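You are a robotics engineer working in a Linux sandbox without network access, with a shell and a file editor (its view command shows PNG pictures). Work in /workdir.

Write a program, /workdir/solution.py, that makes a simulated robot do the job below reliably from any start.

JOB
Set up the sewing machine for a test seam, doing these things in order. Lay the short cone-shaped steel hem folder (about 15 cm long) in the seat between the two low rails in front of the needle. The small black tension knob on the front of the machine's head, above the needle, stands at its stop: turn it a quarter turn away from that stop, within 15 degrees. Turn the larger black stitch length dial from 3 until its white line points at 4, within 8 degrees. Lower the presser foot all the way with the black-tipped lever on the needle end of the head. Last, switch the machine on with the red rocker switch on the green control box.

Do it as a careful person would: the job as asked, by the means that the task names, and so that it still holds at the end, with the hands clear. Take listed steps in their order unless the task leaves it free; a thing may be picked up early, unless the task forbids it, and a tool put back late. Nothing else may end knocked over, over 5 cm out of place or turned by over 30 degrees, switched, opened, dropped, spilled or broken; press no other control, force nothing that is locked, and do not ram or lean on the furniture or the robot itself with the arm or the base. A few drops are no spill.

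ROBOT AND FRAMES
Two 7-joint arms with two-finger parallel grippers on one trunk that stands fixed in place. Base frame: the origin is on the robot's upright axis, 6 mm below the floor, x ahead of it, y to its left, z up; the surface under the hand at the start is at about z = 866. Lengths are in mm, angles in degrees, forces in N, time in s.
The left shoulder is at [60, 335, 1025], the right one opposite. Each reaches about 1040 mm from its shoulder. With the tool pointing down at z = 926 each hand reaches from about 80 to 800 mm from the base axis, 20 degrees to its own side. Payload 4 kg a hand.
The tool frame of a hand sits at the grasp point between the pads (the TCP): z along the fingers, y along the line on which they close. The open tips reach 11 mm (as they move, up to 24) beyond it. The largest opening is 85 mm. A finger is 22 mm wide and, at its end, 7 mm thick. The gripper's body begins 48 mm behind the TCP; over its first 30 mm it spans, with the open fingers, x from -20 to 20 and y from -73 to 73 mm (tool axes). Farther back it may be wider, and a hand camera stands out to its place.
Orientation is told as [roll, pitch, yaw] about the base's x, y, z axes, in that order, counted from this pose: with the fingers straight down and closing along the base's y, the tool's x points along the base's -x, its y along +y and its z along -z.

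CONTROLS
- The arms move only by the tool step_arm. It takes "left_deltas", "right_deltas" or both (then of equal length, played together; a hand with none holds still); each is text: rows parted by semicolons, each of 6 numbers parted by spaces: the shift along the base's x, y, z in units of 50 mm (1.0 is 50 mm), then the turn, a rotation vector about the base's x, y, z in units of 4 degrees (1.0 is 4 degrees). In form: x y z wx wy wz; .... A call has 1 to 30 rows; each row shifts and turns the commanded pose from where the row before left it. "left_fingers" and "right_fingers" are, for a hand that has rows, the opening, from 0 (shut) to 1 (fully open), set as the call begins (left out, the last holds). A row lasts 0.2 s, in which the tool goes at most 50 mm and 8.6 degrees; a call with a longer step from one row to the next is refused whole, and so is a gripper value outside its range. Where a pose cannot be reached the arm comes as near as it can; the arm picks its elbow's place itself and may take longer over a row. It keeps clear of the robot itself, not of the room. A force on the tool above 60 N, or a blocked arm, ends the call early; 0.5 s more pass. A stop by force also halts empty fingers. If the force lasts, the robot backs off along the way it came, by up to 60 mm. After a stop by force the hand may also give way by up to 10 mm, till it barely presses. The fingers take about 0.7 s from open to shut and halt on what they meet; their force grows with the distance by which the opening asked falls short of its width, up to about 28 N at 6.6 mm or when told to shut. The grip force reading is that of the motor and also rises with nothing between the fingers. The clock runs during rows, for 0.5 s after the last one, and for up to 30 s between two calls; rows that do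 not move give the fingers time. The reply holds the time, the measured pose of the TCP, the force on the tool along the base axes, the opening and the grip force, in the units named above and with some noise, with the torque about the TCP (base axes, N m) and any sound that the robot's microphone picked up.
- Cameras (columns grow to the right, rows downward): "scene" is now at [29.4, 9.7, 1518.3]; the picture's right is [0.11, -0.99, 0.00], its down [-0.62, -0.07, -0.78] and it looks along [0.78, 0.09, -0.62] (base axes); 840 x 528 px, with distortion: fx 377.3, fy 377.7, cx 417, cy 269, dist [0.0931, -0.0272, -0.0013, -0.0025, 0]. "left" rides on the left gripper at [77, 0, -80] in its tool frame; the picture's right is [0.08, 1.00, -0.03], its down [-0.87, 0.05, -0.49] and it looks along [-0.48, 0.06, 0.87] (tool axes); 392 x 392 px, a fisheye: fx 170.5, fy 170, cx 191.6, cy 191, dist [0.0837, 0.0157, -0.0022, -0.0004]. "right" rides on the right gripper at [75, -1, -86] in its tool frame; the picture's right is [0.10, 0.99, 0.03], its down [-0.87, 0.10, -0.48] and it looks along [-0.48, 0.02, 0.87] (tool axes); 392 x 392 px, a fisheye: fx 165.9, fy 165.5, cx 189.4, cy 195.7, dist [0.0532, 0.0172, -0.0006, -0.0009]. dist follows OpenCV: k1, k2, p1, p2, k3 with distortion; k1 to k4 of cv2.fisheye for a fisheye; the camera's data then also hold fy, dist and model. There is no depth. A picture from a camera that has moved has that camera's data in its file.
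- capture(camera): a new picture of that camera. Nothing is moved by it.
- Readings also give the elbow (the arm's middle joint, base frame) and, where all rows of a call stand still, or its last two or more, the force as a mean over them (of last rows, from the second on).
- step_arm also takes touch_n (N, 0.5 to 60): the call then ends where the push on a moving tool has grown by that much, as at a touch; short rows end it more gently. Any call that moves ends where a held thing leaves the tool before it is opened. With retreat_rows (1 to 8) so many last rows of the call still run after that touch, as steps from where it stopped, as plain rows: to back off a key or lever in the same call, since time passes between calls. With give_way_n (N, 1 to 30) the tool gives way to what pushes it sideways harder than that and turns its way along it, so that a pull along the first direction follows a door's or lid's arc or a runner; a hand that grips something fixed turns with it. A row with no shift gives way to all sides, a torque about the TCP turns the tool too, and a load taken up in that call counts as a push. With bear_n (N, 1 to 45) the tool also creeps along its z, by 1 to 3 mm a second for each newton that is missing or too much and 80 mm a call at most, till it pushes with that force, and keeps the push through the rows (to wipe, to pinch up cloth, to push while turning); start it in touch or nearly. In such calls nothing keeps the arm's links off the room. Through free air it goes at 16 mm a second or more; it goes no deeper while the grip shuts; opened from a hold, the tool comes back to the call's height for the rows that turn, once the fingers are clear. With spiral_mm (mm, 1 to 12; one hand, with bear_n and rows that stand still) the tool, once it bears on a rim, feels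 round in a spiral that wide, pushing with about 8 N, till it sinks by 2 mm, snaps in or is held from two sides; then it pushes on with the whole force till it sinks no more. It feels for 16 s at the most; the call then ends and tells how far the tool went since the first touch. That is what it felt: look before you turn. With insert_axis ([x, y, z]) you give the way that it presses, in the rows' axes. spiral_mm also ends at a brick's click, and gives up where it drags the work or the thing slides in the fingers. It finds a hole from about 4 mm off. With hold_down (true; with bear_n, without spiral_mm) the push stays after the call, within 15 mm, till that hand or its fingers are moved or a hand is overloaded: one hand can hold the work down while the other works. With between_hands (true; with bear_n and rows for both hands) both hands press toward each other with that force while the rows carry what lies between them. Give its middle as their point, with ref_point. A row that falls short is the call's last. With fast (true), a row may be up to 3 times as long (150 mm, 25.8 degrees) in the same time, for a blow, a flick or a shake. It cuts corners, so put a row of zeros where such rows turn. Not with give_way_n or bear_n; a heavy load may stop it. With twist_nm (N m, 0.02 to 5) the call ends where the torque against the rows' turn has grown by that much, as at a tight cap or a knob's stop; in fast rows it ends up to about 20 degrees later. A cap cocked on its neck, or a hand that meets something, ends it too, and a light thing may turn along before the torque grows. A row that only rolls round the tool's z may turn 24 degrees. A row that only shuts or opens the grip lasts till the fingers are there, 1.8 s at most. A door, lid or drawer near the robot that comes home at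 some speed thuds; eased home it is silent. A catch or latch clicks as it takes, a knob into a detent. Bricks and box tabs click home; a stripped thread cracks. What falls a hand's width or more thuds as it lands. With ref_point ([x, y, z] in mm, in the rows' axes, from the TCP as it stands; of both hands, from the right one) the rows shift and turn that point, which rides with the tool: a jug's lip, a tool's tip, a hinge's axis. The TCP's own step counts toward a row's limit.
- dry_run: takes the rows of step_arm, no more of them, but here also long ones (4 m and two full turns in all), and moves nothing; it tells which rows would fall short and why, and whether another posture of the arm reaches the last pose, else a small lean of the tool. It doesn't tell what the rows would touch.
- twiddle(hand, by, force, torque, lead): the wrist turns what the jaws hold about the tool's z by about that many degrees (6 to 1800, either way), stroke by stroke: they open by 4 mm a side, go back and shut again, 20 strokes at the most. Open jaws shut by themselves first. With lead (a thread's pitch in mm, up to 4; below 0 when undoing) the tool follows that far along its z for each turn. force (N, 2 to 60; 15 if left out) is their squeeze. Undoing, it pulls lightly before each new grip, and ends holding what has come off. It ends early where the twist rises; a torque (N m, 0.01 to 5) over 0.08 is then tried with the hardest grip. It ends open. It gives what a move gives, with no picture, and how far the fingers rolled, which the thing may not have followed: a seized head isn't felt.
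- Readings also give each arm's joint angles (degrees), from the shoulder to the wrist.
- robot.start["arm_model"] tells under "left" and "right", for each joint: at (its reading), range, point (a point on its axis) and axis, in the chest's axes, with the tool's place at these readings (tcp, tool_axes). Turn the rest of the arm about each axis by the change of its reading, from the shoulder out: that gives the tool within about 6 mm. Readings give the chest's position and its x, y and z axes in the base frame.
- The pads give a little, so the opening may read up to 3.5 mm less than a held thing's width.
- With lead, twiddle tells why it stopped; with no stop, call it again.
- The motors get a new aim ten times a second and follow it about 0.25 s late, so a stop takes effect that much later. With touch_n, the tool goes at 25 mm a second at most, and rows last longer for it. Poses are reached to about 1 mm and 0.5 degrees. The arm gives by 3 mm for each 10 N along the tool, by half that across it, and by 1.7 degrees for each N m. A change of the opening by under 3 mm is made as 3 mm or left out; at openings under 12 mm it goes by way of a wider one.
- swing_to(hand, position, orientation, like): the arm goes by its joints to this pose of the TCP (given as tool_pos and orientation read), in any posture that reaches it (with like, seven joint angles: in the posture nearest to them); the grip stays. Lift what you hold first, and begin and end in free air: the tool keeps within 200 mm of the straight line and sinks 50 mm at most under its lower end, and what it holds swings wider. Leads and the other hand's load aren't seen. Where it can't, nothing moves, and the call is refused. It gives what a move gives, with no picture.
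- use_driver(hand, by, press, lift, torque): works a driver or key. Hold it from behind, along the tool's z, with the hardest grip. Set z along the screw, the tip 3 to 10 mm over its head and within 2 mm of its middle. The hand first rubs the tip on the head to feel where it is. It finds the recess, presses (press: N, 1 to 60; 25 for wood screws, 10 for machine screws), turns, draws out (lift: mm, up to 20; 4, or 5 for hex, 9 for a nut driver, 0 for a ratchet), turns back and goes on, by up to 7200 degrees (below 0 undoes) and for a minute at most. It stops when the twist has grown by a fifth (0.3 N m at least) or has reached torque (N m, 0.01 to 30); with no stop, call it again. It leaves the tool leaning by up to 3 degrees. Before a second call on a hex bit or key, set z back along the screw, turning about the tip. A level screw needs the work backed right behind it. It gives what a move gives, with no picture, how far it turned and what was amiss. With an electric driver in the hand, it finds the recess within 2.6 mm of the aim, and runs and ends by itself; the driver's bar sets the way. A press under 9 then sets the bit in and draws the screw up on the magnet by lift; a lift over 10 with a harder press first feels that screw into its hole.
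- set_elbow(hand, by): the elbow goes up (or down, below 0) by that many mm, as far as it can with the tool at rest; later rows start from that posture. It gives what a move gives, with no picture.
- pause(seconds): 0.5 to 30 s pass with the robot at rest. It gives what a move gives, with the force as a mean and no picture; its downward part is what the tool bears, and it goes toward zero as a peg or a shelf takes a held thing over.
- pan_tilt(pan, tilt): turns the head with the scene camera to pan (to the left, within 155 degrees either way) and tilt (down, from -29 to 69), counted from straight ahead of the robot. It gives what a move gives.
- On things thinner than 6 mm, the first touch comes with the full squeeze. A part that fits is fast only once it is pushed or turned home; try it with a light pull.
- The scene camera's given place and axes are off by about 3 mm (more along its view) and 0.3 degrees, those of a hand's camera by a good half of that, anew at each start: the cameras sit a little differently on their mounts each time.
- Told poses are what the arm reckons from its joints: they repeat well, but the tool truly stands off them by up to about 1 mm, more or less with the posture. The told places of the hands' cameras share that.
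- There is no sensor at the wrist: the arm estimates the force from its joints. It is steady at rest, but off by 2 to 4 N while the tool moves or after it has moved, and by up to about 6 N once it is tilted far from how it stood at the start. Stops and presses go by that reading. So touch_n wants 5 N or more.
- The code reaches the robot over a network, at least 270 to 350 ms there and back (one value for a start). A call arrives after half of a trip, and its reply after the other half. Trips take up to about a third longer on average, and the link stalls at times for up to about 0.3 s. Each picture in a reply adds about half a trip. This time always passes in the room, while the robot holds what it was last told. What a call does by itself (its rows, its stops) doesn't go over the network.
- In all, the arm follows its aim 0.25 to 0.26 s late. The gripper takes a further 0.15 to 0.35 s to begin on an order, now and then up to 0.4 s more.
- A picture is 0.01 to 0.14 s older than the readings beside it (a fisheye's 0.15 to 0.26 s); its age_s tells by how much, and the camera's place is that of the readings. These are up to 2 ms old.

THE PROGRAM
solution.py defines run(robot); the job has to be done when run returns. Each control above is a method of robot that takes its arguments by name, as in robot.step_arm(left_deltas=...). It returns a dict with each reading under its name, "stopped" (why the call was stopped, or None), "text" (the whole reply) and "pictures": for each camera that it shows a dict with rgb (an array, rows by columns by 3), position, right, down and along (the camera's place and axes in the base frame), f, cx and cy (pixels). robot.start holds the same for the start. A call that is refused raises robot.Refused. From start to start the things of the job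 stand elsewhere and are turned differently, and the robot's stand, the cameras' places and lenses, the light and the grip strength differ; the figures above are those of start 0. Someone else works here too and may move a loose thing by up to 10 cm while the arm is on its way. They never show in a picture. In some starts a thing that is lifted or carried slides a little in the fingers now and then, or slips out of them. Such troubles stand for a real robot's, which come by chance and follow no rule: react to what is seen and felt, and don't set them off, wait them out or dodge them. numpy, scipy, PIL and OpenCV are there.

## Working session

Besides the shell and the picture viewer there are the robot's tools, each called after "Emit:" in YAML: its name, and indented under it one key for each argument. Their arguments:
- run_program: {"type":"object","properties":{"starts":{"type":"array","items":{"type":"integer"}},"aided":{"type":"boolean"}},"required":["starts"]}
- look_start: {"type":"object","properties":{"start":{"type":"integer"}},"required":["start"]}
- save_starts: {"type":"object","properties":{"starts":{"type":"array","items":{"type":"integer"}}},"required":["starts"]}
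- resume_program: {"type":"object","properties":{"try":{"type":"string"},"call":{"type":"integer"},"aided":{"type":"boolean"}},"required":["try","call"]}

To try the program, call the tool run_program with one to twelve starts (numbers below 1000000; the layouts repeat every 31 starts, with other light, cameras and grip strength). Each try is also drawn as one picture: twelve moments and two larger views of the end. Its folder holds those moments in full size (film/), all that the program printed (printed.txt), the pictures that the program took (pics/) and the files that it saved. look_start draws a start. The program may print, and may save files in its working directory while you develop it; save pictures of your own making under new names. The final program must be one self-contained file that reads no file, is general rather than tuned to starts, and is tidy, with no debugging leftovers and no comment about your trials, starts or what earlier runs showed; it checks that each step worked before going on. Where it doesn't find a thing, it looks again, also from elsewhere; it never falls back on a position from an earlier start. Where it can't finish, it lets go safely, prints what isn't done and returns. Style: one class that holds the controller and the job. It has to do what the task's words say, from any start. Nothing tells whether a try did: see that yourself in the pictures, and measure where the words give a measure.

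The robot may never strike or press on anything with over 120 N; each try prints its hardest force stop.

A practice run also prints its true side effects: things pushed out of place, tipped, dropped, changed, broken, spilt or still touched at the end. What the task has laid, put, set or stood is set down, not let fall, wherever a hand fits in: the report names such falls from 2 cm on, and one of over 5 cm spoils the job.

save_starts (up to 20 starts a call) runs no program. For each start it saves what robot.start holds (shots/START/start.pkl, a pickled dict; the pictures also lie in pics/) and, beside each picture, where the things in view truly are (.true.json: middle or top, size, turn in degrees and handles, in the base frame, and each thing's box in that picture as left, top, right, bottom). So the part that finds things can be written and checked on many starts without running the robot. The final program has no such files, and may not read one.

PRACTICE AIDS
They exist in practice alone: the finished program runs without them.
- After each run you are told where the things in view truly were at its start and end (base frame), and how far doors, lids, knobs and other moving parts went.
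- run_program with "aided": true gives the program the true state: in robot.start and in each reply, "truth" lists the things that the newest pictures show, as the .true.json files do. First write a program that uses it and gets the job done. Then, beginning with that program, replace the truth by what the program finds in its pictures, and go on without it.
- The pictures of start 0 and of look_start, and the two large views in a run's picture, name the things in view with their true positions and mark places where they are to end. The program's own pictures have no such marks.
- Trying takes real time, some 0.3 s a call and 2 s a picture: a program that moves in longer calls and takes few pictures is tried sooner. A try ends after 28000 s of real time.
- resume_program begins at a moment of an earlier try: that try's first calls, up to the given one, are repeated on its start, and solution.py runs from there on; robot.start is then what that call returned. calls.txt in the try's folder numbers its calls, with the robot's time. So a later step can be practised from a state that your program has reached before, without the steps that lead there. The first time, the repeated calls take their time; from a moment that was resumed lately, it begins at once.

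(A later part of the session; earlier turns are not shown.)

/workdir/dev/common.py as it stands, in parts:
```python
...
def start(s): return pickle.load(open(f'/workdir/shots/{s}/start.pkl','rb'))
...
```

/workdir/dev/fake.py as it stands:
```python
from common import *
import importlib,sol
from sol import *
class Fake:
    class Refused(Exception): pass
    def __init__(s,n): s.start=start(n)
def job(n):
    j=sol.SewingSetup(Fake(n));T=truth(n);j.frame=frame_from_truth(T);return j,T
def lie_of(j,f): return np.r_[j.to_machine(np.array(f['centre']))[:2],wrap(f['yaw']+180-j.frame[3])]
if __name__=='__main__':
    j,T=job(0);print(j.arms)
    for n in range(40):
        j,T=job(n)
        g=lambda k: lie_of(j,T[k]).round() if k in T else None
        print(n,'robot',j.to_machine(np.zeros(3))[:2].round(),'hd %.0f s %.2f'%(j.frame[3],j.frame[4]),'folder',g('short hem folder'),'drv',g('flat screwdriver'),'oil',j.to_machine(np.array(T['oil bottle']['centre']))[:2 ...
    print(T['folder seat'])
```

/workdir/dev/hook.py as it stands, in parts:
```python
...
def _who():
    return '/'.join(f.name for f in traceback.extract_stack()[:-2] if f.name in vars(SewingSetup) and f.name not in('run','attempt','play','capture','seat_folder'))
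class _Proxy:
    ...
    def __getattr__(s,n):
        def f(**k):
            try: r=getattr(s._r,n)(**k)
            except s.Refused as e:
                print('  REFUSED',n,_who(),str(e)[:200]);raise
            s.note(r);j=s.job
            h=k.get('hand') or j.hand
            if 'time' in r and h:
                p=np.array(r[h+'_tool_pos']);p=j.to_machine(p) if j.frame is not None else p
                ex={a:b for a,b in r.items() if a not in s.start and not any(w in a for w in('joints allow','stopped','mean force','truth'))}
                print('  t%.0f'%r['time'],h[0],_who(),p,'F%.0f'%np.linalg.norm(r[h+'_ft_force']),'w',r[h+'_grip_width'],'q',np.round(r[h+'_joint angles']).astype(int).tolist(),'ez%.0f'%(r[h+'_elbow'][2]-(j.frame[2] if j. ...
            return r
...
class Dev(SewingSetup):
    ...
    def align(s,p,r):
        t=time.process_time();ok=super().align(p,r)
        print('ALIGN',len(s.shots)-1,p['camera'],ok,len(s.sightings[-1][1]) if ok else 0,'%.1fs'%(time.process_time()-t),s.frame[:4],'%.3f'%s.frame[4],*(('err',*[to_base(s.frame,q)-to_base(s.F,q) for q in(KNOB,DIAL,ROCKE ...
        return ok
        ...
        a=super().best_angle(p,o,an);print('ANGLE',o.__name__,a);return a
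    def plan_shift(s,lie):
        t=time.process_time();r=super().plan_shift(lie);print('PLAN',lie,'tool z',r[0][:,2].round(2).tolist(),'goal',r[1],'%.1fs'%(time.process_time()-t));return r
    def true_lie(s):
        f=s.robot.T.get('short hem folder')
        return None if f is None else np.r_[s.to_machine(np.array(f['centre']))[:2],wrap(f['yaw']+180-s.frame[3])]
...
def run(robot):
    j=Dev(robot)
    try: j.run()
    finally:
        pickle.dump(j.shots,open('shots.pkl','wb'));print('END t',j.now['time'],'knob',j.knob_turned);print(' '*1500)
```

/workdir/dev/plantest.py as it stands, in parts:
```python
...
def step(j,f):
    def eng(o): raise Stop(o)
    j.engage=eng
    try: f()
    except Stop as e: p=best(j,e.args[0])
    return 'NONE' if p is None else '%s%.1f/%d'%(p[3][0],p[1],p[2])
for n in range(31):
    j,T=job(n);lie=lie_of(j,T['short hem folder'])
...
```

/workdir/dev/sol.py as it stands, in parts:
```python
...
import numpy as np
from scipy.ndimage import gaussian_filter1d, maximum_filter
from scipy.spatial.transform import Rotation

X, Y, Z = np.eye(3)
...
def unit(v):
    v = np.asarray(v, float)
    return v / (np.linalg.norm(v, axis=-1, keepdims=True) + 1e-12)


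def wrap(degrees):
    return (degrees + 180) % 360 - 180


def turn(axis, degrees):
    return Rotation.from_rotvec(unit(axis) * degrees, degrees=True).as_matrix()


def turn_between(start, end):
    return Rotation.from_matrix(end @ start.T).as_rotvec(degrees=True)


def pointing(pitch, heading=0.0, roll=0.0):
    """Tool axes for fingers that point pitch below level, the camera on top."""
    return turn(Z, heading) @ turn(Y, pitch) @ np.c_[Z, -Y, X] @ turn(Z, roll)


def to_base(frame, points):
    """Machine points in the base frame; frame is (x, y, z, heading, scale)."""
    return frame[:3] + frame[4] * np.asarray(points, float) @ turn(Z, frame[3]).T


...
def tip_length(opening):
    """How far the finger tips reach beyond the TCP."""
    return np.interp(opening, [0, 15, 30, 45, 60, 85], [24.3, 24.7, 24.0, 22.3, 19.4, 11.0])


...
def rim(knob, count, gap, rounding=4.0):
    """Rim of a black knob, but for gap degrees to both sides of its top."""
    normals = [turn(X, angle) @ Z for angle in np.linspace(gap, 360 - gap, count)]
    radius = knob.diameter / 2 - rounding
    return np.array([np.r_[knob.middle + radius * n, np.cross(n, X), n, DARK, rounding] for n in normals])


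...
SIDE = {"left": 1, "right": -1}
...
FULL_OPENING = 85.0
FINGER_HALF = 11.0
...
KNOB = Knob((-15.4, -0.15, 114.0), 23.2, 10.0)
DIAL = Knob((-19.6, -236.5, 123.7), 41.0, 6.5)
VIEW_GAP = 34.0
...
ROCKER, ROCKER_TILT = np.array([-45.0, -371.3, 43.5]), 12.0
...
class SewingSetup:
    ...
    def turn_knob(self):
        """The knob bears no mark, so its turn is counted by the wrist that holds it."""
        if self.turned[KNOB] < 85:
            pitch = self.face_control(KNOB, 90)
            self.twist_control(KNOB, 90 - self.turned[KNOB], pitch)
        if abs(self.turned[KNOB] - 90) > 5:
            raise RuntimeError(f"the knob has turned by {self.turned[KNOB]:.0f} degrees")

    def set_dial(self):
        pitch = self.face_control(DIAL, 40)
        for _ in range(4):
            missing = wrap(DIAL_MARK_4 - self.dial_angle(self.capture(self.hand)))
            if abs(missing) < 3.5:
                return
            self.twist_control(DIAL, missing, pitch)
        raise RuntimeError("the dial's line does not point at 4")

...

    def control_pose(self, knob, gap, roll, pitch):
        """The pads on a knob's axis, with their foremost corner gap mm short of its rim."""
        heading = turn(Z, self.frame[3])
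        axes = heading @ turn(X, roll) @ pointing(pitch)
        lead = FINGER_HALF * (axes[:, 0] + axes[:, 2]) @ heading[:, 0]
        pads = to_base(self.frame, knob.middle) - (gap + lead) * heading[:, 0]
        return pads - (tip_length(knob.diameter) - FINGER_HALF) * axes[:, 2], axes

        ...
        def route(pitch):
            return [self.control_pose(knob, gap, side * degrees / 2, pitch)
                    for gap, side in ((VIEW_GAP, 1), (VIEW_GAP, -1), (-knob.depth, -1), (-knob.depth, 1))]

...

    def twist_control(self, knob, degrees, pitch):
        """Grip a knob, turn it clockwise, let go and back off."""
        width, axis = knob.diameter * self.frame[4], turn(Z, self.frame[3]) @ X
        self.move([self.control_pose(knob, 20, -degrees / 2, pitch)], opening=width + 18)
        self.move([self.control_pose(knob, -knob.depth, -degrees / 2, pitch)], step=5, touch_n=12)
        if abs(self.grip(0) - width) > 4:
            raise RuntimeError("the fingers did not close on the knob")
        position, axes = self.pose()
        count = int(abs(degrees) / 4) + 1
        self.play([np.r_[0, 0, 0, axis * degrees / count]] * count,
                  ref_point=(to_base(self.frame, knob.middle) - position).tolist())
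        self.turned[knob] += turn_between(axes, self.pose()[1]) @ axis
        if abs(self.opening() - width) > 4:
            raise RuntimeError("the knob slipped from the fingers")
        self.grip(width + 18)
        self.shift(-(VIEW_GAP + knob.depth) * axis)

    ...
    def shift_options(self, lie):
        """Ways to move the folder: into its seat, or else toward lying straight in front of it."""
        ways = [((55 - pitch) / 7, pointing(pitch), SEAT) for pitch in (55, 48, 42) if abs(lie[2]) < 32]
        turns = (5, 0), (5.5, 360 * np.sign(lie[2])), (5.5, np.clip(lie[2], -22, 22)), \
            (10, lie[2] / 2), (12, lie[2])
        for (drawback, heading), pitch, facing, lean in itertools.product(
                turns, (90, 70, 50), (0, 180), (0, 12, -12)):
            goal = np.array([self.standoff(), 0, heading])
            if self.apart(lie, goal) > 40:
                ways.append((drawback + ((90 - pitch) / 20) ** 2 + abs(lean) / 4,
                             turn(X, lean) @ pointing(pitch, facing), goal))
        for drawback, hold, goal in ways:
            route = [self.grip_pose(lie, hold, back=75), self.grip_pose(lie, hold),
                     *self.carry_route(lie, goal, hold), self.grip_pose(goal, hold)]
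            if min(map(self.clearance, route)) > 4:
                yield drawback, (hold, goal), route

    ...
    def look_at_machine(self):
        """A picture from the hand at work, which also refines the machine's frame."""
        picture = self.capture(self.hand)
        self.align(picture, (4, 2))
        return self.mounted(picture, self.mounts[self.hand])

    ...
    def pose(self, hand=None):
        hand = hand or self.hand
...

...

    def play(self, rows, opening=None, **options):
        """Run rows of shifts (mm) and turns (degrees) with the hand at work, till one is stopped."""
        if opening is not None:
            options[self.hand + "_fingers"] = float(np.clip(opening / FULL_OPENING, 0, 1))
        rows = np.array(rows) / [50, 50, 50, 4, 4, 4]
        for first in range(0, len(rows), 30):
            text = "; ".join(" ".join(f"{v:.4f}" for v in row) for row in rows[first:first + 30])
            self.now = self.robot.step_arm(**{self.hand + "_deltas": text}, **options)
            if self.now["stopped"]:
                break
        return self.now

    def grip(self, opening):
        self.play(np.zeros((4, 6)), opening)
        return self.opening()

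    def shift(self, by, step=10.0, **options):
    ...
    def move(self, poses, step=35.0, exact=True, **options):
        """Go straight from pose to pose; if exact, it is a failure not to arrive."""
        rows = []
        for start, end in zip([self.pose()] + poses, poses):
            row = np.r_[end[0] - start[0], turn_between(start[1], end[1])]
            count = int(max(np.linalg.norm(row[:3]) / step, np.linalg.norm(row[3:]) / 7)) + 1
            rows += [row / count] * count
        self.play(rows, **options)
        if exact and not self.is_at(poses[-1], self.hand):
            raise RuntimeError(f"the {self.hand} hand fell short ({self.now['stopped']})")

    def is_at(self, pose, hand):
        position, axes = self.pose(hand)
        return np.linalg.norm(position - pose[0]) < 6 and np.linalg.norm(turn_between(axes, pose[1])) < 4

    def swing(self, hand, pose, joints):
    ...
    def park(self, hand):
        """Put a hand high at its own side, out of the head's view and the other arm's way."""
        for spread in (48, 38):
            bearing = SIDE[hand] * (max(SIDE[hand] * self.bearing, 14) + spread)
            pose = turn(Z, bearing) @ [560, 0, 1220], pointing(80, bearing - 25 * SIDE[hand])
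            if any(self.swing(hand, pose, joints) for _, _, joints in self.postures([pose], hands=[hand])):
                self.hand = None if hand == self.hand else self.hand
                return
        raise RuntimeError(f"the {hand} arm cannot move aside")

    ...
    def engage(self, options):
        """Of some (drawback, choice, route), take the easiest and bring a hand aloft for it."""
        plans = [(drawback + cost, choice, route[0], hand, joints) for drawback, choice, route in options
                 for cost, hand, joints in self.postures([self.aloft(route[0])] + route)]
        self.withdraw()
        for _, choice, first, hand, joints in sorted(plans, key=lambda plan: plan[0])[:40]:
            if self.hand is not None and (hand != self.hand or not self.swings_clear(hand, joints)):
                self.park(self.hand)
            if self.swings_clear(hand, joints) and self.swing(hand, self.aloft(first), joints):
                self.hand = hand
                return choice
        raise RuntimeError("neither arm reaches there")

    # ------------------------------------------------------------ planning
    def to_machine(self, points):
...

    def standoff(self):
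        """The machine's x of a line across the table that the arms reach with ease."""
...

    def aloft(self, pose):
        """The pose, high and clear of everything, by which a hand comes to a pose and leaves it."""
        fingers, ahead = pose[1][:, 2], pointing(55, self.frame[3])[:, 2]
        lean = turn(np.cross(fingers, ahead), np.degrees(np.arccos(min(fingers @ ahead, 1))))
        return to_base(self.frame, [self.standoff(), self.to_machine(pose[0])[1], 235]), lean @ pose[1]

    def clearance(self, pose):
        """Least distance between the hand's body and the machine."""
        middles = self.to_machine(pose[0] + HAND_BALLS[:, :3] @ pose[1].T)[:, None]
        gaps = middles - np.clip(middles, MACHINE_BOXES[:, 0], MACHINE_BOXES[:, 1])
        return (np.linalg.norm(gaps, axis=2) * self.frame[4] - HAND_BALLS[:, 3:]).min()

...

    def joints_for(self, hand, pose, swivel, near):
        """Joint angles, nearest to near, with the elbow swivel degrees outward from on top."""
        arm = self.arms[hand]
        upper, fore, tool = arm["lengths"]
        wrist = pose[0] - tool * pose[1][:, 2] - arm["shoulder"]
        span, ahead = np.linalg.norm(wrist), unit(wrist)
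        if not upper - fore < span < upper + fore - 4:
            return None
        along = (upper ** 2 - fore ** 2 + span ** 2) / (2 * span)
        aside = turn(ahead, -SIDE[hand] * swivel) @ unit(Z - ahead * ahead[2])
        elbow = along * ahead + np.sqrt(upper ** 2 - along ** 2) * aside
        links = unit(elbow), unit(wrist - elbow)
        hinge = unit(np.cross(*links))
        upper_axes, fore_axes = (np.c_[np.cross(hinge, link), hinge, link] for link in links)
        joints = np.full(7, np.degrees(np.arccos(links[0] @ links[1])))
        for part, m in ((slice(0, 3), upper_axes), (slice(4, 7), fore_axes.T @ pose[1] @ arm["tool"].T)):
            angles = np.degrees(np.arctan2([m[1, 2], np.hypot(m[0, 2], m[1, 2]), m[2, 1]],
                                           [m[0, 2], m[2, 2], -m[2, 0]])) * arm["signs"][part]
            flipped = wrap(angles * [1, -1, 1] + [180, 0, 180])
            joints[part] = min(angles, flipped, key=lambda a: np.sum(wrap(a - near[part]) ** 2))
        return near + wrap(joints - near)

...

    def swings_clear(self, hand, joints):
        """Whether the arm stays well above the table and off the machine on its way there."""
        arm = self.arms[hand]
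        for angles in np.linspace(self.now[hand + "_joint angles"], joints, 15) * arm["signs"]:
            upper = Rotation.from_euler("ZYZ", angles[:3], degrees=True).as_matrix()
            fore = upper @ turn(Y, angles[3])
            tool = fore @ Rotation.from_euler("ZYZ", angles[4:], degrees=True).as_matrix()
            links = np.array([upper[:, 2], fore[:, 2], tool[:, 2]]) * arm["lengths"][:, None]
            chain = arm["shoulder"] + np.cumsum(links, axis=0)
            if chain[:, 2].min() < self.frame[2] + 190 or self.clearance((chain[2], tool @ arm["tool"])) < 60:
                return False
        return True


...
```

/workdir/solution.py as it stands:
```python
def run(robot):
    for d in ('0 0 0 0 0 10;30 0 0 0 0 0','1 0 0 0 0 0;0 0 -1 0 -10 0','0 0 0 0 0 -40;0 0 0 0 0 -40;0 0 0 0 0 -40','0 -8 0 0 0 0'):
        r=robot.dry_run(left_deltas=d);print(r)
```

```bash
cd /workdir/dev && cat > ed.py <<'EOF'
class Ed:
    def __init__(s,f='sol.py'): s.f=f;s.s=open(f).read()
    def span(s,a,b,new):
        assert s.s.count(a)==1,(s.s.count(a),a)
        i=s.s.index(a);k=s.s.index(b,i);s.s=s.s[:i]+new+s.s[k:]
    def sub(s,a,b):
        assert s.s.count(a)==1,(s.s.count(a),a)
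        s.s=s.s.replace(a,b)
    def save(s): open(s.f,'w').write(s.s)
EOF
python3 - <<'EOF'
from ed import Ed
e=Ed()
e.span("    def joints_for(self","    def swings_clear",'''    def tracks(self, hand, positions, axes, swivel):
        """The runs of joint angles through some poses, the elbow swivel degrees outward from on top."""
        arm = self.arms[hand]
        upper, fore, tool = arm["lengths"]
        wrist = positions - tool * axes[:, :, 2] - arm["shoulder"]
        span, ahead = np.linalg.norm(wrist, axis=1, keepdims=True), unit(wrist)
        if span.min() < upper - fore or span.max() > upper + fore - 4:
            return []
        along = (upper ** 2 - fore ** 2 + span ** 2) / (2 * span)
        outward = Rotation.from_rotvec(-SIDE[hand] * swivel * ahead, degrees=True)
        elbow = along * ahead + np.sqrt(upper ** 2 - along ** 2) * outward.apply(unit(Z - ahead * ahead[:, 2:]))
        links = unit(elbow), unit(wrist - elbow)
        hinge, bend = unit(np.cross(*links)), np.degrees(np.arccos((links[0] * links[1]).sum(1)))
        upper_axes, fore_axes = (np.stack([np.cross(hinge, link), hinge, link], -1) for link in links)
        return [np.c_[first, bend, last] * arm["signs"] for first in ball_angles(upper_axes)
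                for last in ball_angles(fore_axes.transpose(0, 2, 1) @ axes @ arm["tool"].T)]

    def postures(self, route, hands=SIDE):
        """(cost, hand, first joint angles) for the ways to follow a route, the best first."""
        (positions, axes), marks = zip(*route), np.arange(len(route))
        between = np.linspace(0, marks[-1], 4 * marks[-1] + 1)
        positions = interp1d(marks, positions, axis=0)(between)
        axes = Slerp(marks, Rotation.from_matrix(axes))(between).as_matrix()
        found = []
        for hand, swivel in itertools.product(hands, (0, 20, 40)):
            low, high = self.arms[hand]["range"].T
            crossing = max(0, -SIDE[hand] * (positions[-1, 1] - 300 * axes[-1, 1, 2]))
            for track in self.tracks(hand, positions, axes, swivel):
                room = np.minimum(track - low, high - track).min(0)
                if room.min() > 4:
                    strains = np.r_[20 / room, np.abs(np.diff(track, axis=0)).max() / 45,
                                    swivel / 50, crossing / 130, 0.8 * (hand != self.hand)]
                    found.append((strains @ strains, hand, track[0]))
        return sorted(found, key=lambda option: option[0])

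''')
e.sub("def to_base(frame, points):",'''def ball_angles(rotations):
    """The two unbroken runs of z-y-z angles that give a series of rotations."""
    m = np.moveaxis(rotations, 0, -1)
    angles = np.degrees(np.arctan2([m[1, 2], np.hypot(m[0, 2], m[1, 2]), m[2, 1]],
                                   [m[0, 2], m[2, 2], -m[2, 0]])).T
    flipped = wrap(angles * [1, -1, 1] + [180, 0, 180])
    flips = np.r_[0, np.cumsum(np.abs(wrap(np.diff(angles[:, 0]))) > 90)][:, None]
    return [np.unwrap(np.where(flips % 2 == odd, angles, flipped), period=360, axis=0) for odd in (0, 1)]


def to_base(frame, points):''')
e.sub("from scipy.ndimage","from scipy.interpolate import interp1d\nfrom scipy.ndimage")
e.sub("import Rotation\n","import Rotation, Slerp\n")
e.sub("self.postures([pose], hands=[hand])","self.postures([pose] * 2, [hand])")
e.span("    def aloft(self, pose):","    def clearance(",'''    def aloft(self, pose):
        """The pose, high and clear of everything, by which a hand comes to a pose and leaves it."""
        (position, axes), slant = pose, pointing(55, self.frame[3])[:, 2]
        if axes[2, 2] < -0.75:
            axes = turn(np.cross(axes[:, 2], slant), np.degrees(np.arccos(min(axes[:, 2] @ slant, 1)))) @ axes
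        gripper = to_base(self.frame, [self.standoff() - 70, self.to_machine(position)[1], 335])
        return gripper + 120 * axes[:, 2], axes

''')
e.sub('''                self.hand = hand
                return choice
''','''                self.hand = hand
                if self.reaches(route):
                    return choice
''')
e.sub("(drawback + cost, choice, route[0], hand, joints)","(drawback + cost, choice, route, hand, joints)")
e.sub("for _, choice, first, hand, joints in sorted(plans, key=lambda plan: plan[0])[:40]:","for _, choice, route, hand, joints in sorted(plans, key=lambda plan: plan[0])[:30]:")
e.sub("self.aloft(first)","self.aloft(route[0])")
e.span("    def play(self, rows","    def grip(self",'''    def play(self, rows, opening=None, **options):
        """Run rows of shifts (mm) and turns (degrees) with the hand at work, till one is stopped."""
        if opening is not None:
            options[self.hand + "_fingers"] = float(np.clip(opening / FULL_OPENING, 0, 1))
        for first in range(0, len(rows), 30):
            options[self.hand + "_deltas"] = as_text(rows[first:first + 30])
            self.now = self.robot.step_arm(**options)
            if self.now["stopped"]:
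                break
        return self.now

    def reaches(self, route):
        rows = as_text(map(row_between, [self.pose()] + route, route))
        return "fall short" not in self.robot.dry_run(**{self.hand + "_deltas": rows})["text"]

''')
e.sub('''        for start, end in zip([self.pose()] + poses, poses):
            row = np.r_[end[0] - start[0], turn_between(start[1], end[1])]
''','''        for row in map(row_between, [self.pose()] + poses, poses):
''')
e.sub('''        position, axes = self.pose(hand)
        return np.linalg.norm(position - pose[0]) < 6 and np.linalg.norm(turn_between(axes, pose[1])) < 4
''','''        miss = row_between(self.pose(hand), pose)
        return np.linalg.norm(miss[:3]) < 6 and np.linalg.norm(miss[3:]) < 4
''')
e.span("def turn_between(","def pointing",'''def row_between(start, end):
    """The shift and the turn that lead from one pose to another."""
    return np.r_[end[0] - start[0], Rotation.from_matrix(end[1] @ start[1].T).as_rotvec(degrees=True)]


def as_text(rows):
    return "; ".join(" ".join(f"{value:.4f}" for value in row / [50, 50, 50, 4, 4, 4]) for row in rows)


''')
e.sub('''        position, axes = self.pose()
        count = int(abs(degrees) / 4) + 1
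''','''        before, count = self.pose(), int(abs(degrees) / 4) + 1
''')
e.sub("knob.middle) - position).tolist())","knob.middle) - before[0]).tolist())")
e.sub("turn_between(axes, self.pose()[1]) @ axis","row_between(before, self.pose())[3:] @ axis")
e.save()
h=Ed('hook.py')
h.span("    def plan_shift(s,lie):","    def true_lie",'''    def engage(s,o):
        t=time.process_time();r=super().engage(o);print('PLAN',_who(),('tool z',r[0][:,2].round(2).tolist(),'x',r[0][:,0].round(1).tolist(),'goal',r[1]) if isinstance(r,tuple) else r if np.isscalar(r) else '','%.1fs'%(time.process_time()-t));return r
''')
h.sub("for q in(KNOB,DIAL,ROCKER)","for q in(KNOB.middle,DIAL.middle,ROCKER)")
h.sub("j.knob_turned);print(' '*1500)","j.turned[KNOB]);print('='*900)")
h.sub("            h=k.get('hand') or j.hand\n","            h=k.get('hand') or j.hand\n            if n=='dry_run' and 'short' in r['text']: print('  DRY',r['text'][:200])\n")
h.save()
EOF
python3 plantest.py 0 true > o1.txt & (python3 plantest.py 1 rand; python3 plantest.py 2 rand; python3 plantest.py 3 rand) > o2.txt; wait; awk 'NR==2||NR==5||NR==10||NR==13||NR==14||NR==16||NR==18||NR==20||NR==23||NR==29' o1.txt; grep -c -E "FLIP|NONE|FAIL" o1.txt; cat o2.txt
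```

```text
1   r1.5/0 [r1.5 z0.0,0.0 f-1 >360] [r4.2 z0.6,0.0 f1 >0] r3.7/0 r2.4/30 r0.8/30 r0.6/60 0s
4   l1.7/0 [l1.3 z0.0,0.0 f-1 >0] [l4.0 z0.6,0.0 f1 >0] r3.8/0 r1.0/0 l2.6/36 r1.1/60 0s
9   l1.2/0 [l3.4 z0.0,0.0 f1 >0] [l1.7 z0.6,0.0 f1 >0] l2.3/0 l0.6/0 l1.4/30 r1.0/60 1s
12   l1.3/0 [l1.5 z0.0,0.0 f1 >0] [l2.1 z0.6,0.0 f1 >0] l3.4/10 l0.7/0 l2.4/30 r1.0/60 0s
13   l3.7/1 [r2.5 z0.0,0.0 f1 >0] [l3.5 z0.6,0.0 f1 >0] l3.4/0 NONE l1.6/30 r1.2/60 1s
15   l1.1/0 [l1.3 z0.0,0.0 f-1 >0] [l0.6 z0.6,0.0 f1 >0] l0.9/0 r2.7/20 r0.6/30 r0.4/60 0s
17   l2.9/0 [l2.3 z0.0,0.0 f-1 >0] [r5.1 z0.6,0.0 f1 >0] r4.2/0 r1.1/0 l3.4/42 r1.2/60 0s
19   l1.3/0 [l0.5 z0.0,0.0 f1 >0] [l0.9 z0.6,0.0 f1 >0] l1.4/0 l3.9/0 l1.3/30 r1.2/60 0s
22   l1.2/0 [r3.2 z0.0,0.0 f-1 >0] [l1.3 z0.6,0.0 f1 >0] l0.9/0 r1.7/0 l1.3/30 r1.4/52 0s
28   r1.5/0 [r0.9 z0.0,0.0 f1 >0] [r0.7 z0.6,0.0 f1 >0] r0.9/0 r2.7/30 r0.6/30 r0.6/60 1s
1
13 [-623.  150.] [-225.  -98.   58.] l2.9/0 [r1.9 z0.0,0.0 f1 >0] [l2.6 z0.6,0.0 f1 >0] l2.5/0 NONE l1.1/30 r1.4/60 0s
13 [-611.  196.] [-244. -144. -165.] l3.1/1 [r1.8 z0.0,0.0 f-1 >-22] [l2.9 z0.6,0.0 f1 >0] l2.9/0 NONE l1.2/30 r1.2/60 0s
13 [-606.  246.] [-311. -101. -134.] l4.5/1 [r3.0 z0.0,0.0 f1 >0] [l4.0 z0.6,0.0 f1 >0] l4.1/0 NONE l1.9/30 r1.1/60 0s
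```

```bash
cd /workdir/dev && python3 - <<'EOF'
from ed import Ed
e=Ed()
e.span("    def control_pose(self","    def twist_control",'''    def control_pose(self, knob, gap, roll, hold):
        """The pads on a knob's axis, with their foremost corner gap mm short of its rim."""
        heading = turn(Z, self.frame[3])
        axes = heading @ turn(X, roll) @ hold
        lead = FINGER_HALF * (axes[:, 0] + axes[:, 2]) @ heading[:, 0]
        pads = to_base(self.frame, knob.middle) - (gap + lead) * heading[:, 0]
        return pads - (tip_length(knob.diameter) - FINGER_HALF) * axes[:, 2], axes

    def face_control(self, knob, degrees):
        """Bring a hand before a knob and look from both ends of the turn; the hold to use."""
        options = []
        for pitch, roll in itertools.product((0, 10, 20, 30, 38), (0, 40, -40)):
            hold = turn(X, roll) @ pointing(pitch)
            stations = (VIEW_GAP, 1), (VIEW_GAP, -1), (-knob.depth, -1), (-knob.depth, 1), (VIEW_GAP, 1)
            route = [self.control_pose(knob, gap, side * degrees / 2, hold) for gap, side in stations]
            options.append(((pitch / 18) ** 2 + abs(roll) / 20, (hold, route[:2]), route))
        hold, views = self.engage(options)
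        for view in views:
            self.move([view], opening=knob.diameter * self.frame[4] + 18)
            self.look_at_machine()
        return hold

''')
e.s=e.s.replace("pitch = self.face_control","hold = self.face_control").replace("self.turned[KNOB], pitch)","self.turned[KNOB], hold)").replace("missing, pitch)","missing, hold)").replace("def twist_control(self, knob, degrees, pitch)","def twist_control(self, knob, degrees, hold)").replace("-degrees / 2, pitch)","-degrees / 2, hold)")
e.save()
p=Ed('plantest.py')
p.sub("'%s%.1f/%d'%(p[3][0],p[1],p[2])\nfor n","'%s%.1f/%s'%(p[3][0],p[1],p[2] if np.isscalar(p[2]) else Rot.from_matrix(p[2][0]@pointing(0).T).as_euler('XYZ',degrees=True)[:2].round().astype(int))\nfor n")
p.save()
EOF
python3 plantest.py 0 true > o1.txt & (for i in 1 2 3 4 5 6; do python3 plantest.py $i rand; done) > o2.txt; wait; awk 'NR==2||NR==13||NR==14||NR==16||NR==20||NR==29' o1.txt; grep -c -E "FLIP|NONE|FAIL" o1.txt; cat o2.txt; cd ..; cat dev/sol.py dev/hook.py > solution.py
```

```text
1   r1.5/0 [r1.5 z0.0,0.0 f-1 >360] [r4.2 z0.6,0.0 f1 >0] r3.7/[0 0] r3.7/[ 0 20] r0.8/30 r0.6/60 0s
12   l1.3/0 [l1.5 z0.0,0.0 f1 >0] [l2.1 z0.6,0.0 f1 >0] l3.4/[ 0 10] l0.7/[0 0] l2.4/30 r1.0/60 0s
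13   l3.7/1 [r2.5 z0.0,0.0 f1 >0] [l3.5 z0.6,0.0 f1 >0] l3.4/[0 0] r2.4/[40 38] l2.2/30 r1.2/60 0s
15   l1.1/0 [l1.3 z0.0,0.0 f-1 >0] [l0.6 z0.6,0.0 f1 >0] l0.9/[0 0] r2.7/[ 0 20] r0.6/30 r0.4/60 0s
19   l1.3/0 [l0.5 z0.0,0.0 f1 >0] [l0.9 z0.6,0.0 f1 >0] l1.4/[0 0] l3.9/[0 0] l1.3/30 r1.2/60 1s
28   r1.5/0 [r0.9 z0.0,0.0 f1 >0] [r0.7 z0.6,0.0 f1 >0] r0.9/[0 0] r2.1/[-40  20] r0.6/30 r0.6/60 0s
0
1 [-928.   91.] [-382. -123.   65.] r1.6/0 [r1.1 z0.0,0.0 f1 >0] FAIL r3.2/[-40  20] r1.6/[ 0 20] r1.1/30 r0.6/60 0s
```

```bash
cd /workdir && sed -i 's/for pitch in (55, 48, 42) if abs/for pitch in (55, 48, 42, 36) if abs/' dev/sol.py && cat dev/sol.py dev/hook.py > solution.py && cat dev/summ.py
```

```text
import json,glob,pickle,sys,numpy as np
def truth(s):
    T={}
    for c in ['scene','left','right']:
        for t in json.load(open(f'/workdir/shots/{s}/pics/000_{c}.true.json'))['things']:
            T.setdefault(t['name'],t)
    return T
if __name__=='__main__':
  for s in map(int,sys.argv[1:]):
    T=truth(s)
    st=pickle.load(open(f'shots/{s}/start.pkl','rb'))
    print('==',s,st['left_tool_pos'],st['right_tool_pos'],st['head pan, tilt'],st['chest position'])
    for n,t in T.items():
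        print('   ',n,{k:v for k,v in t.items() if k not in('name','box','moves')})
```

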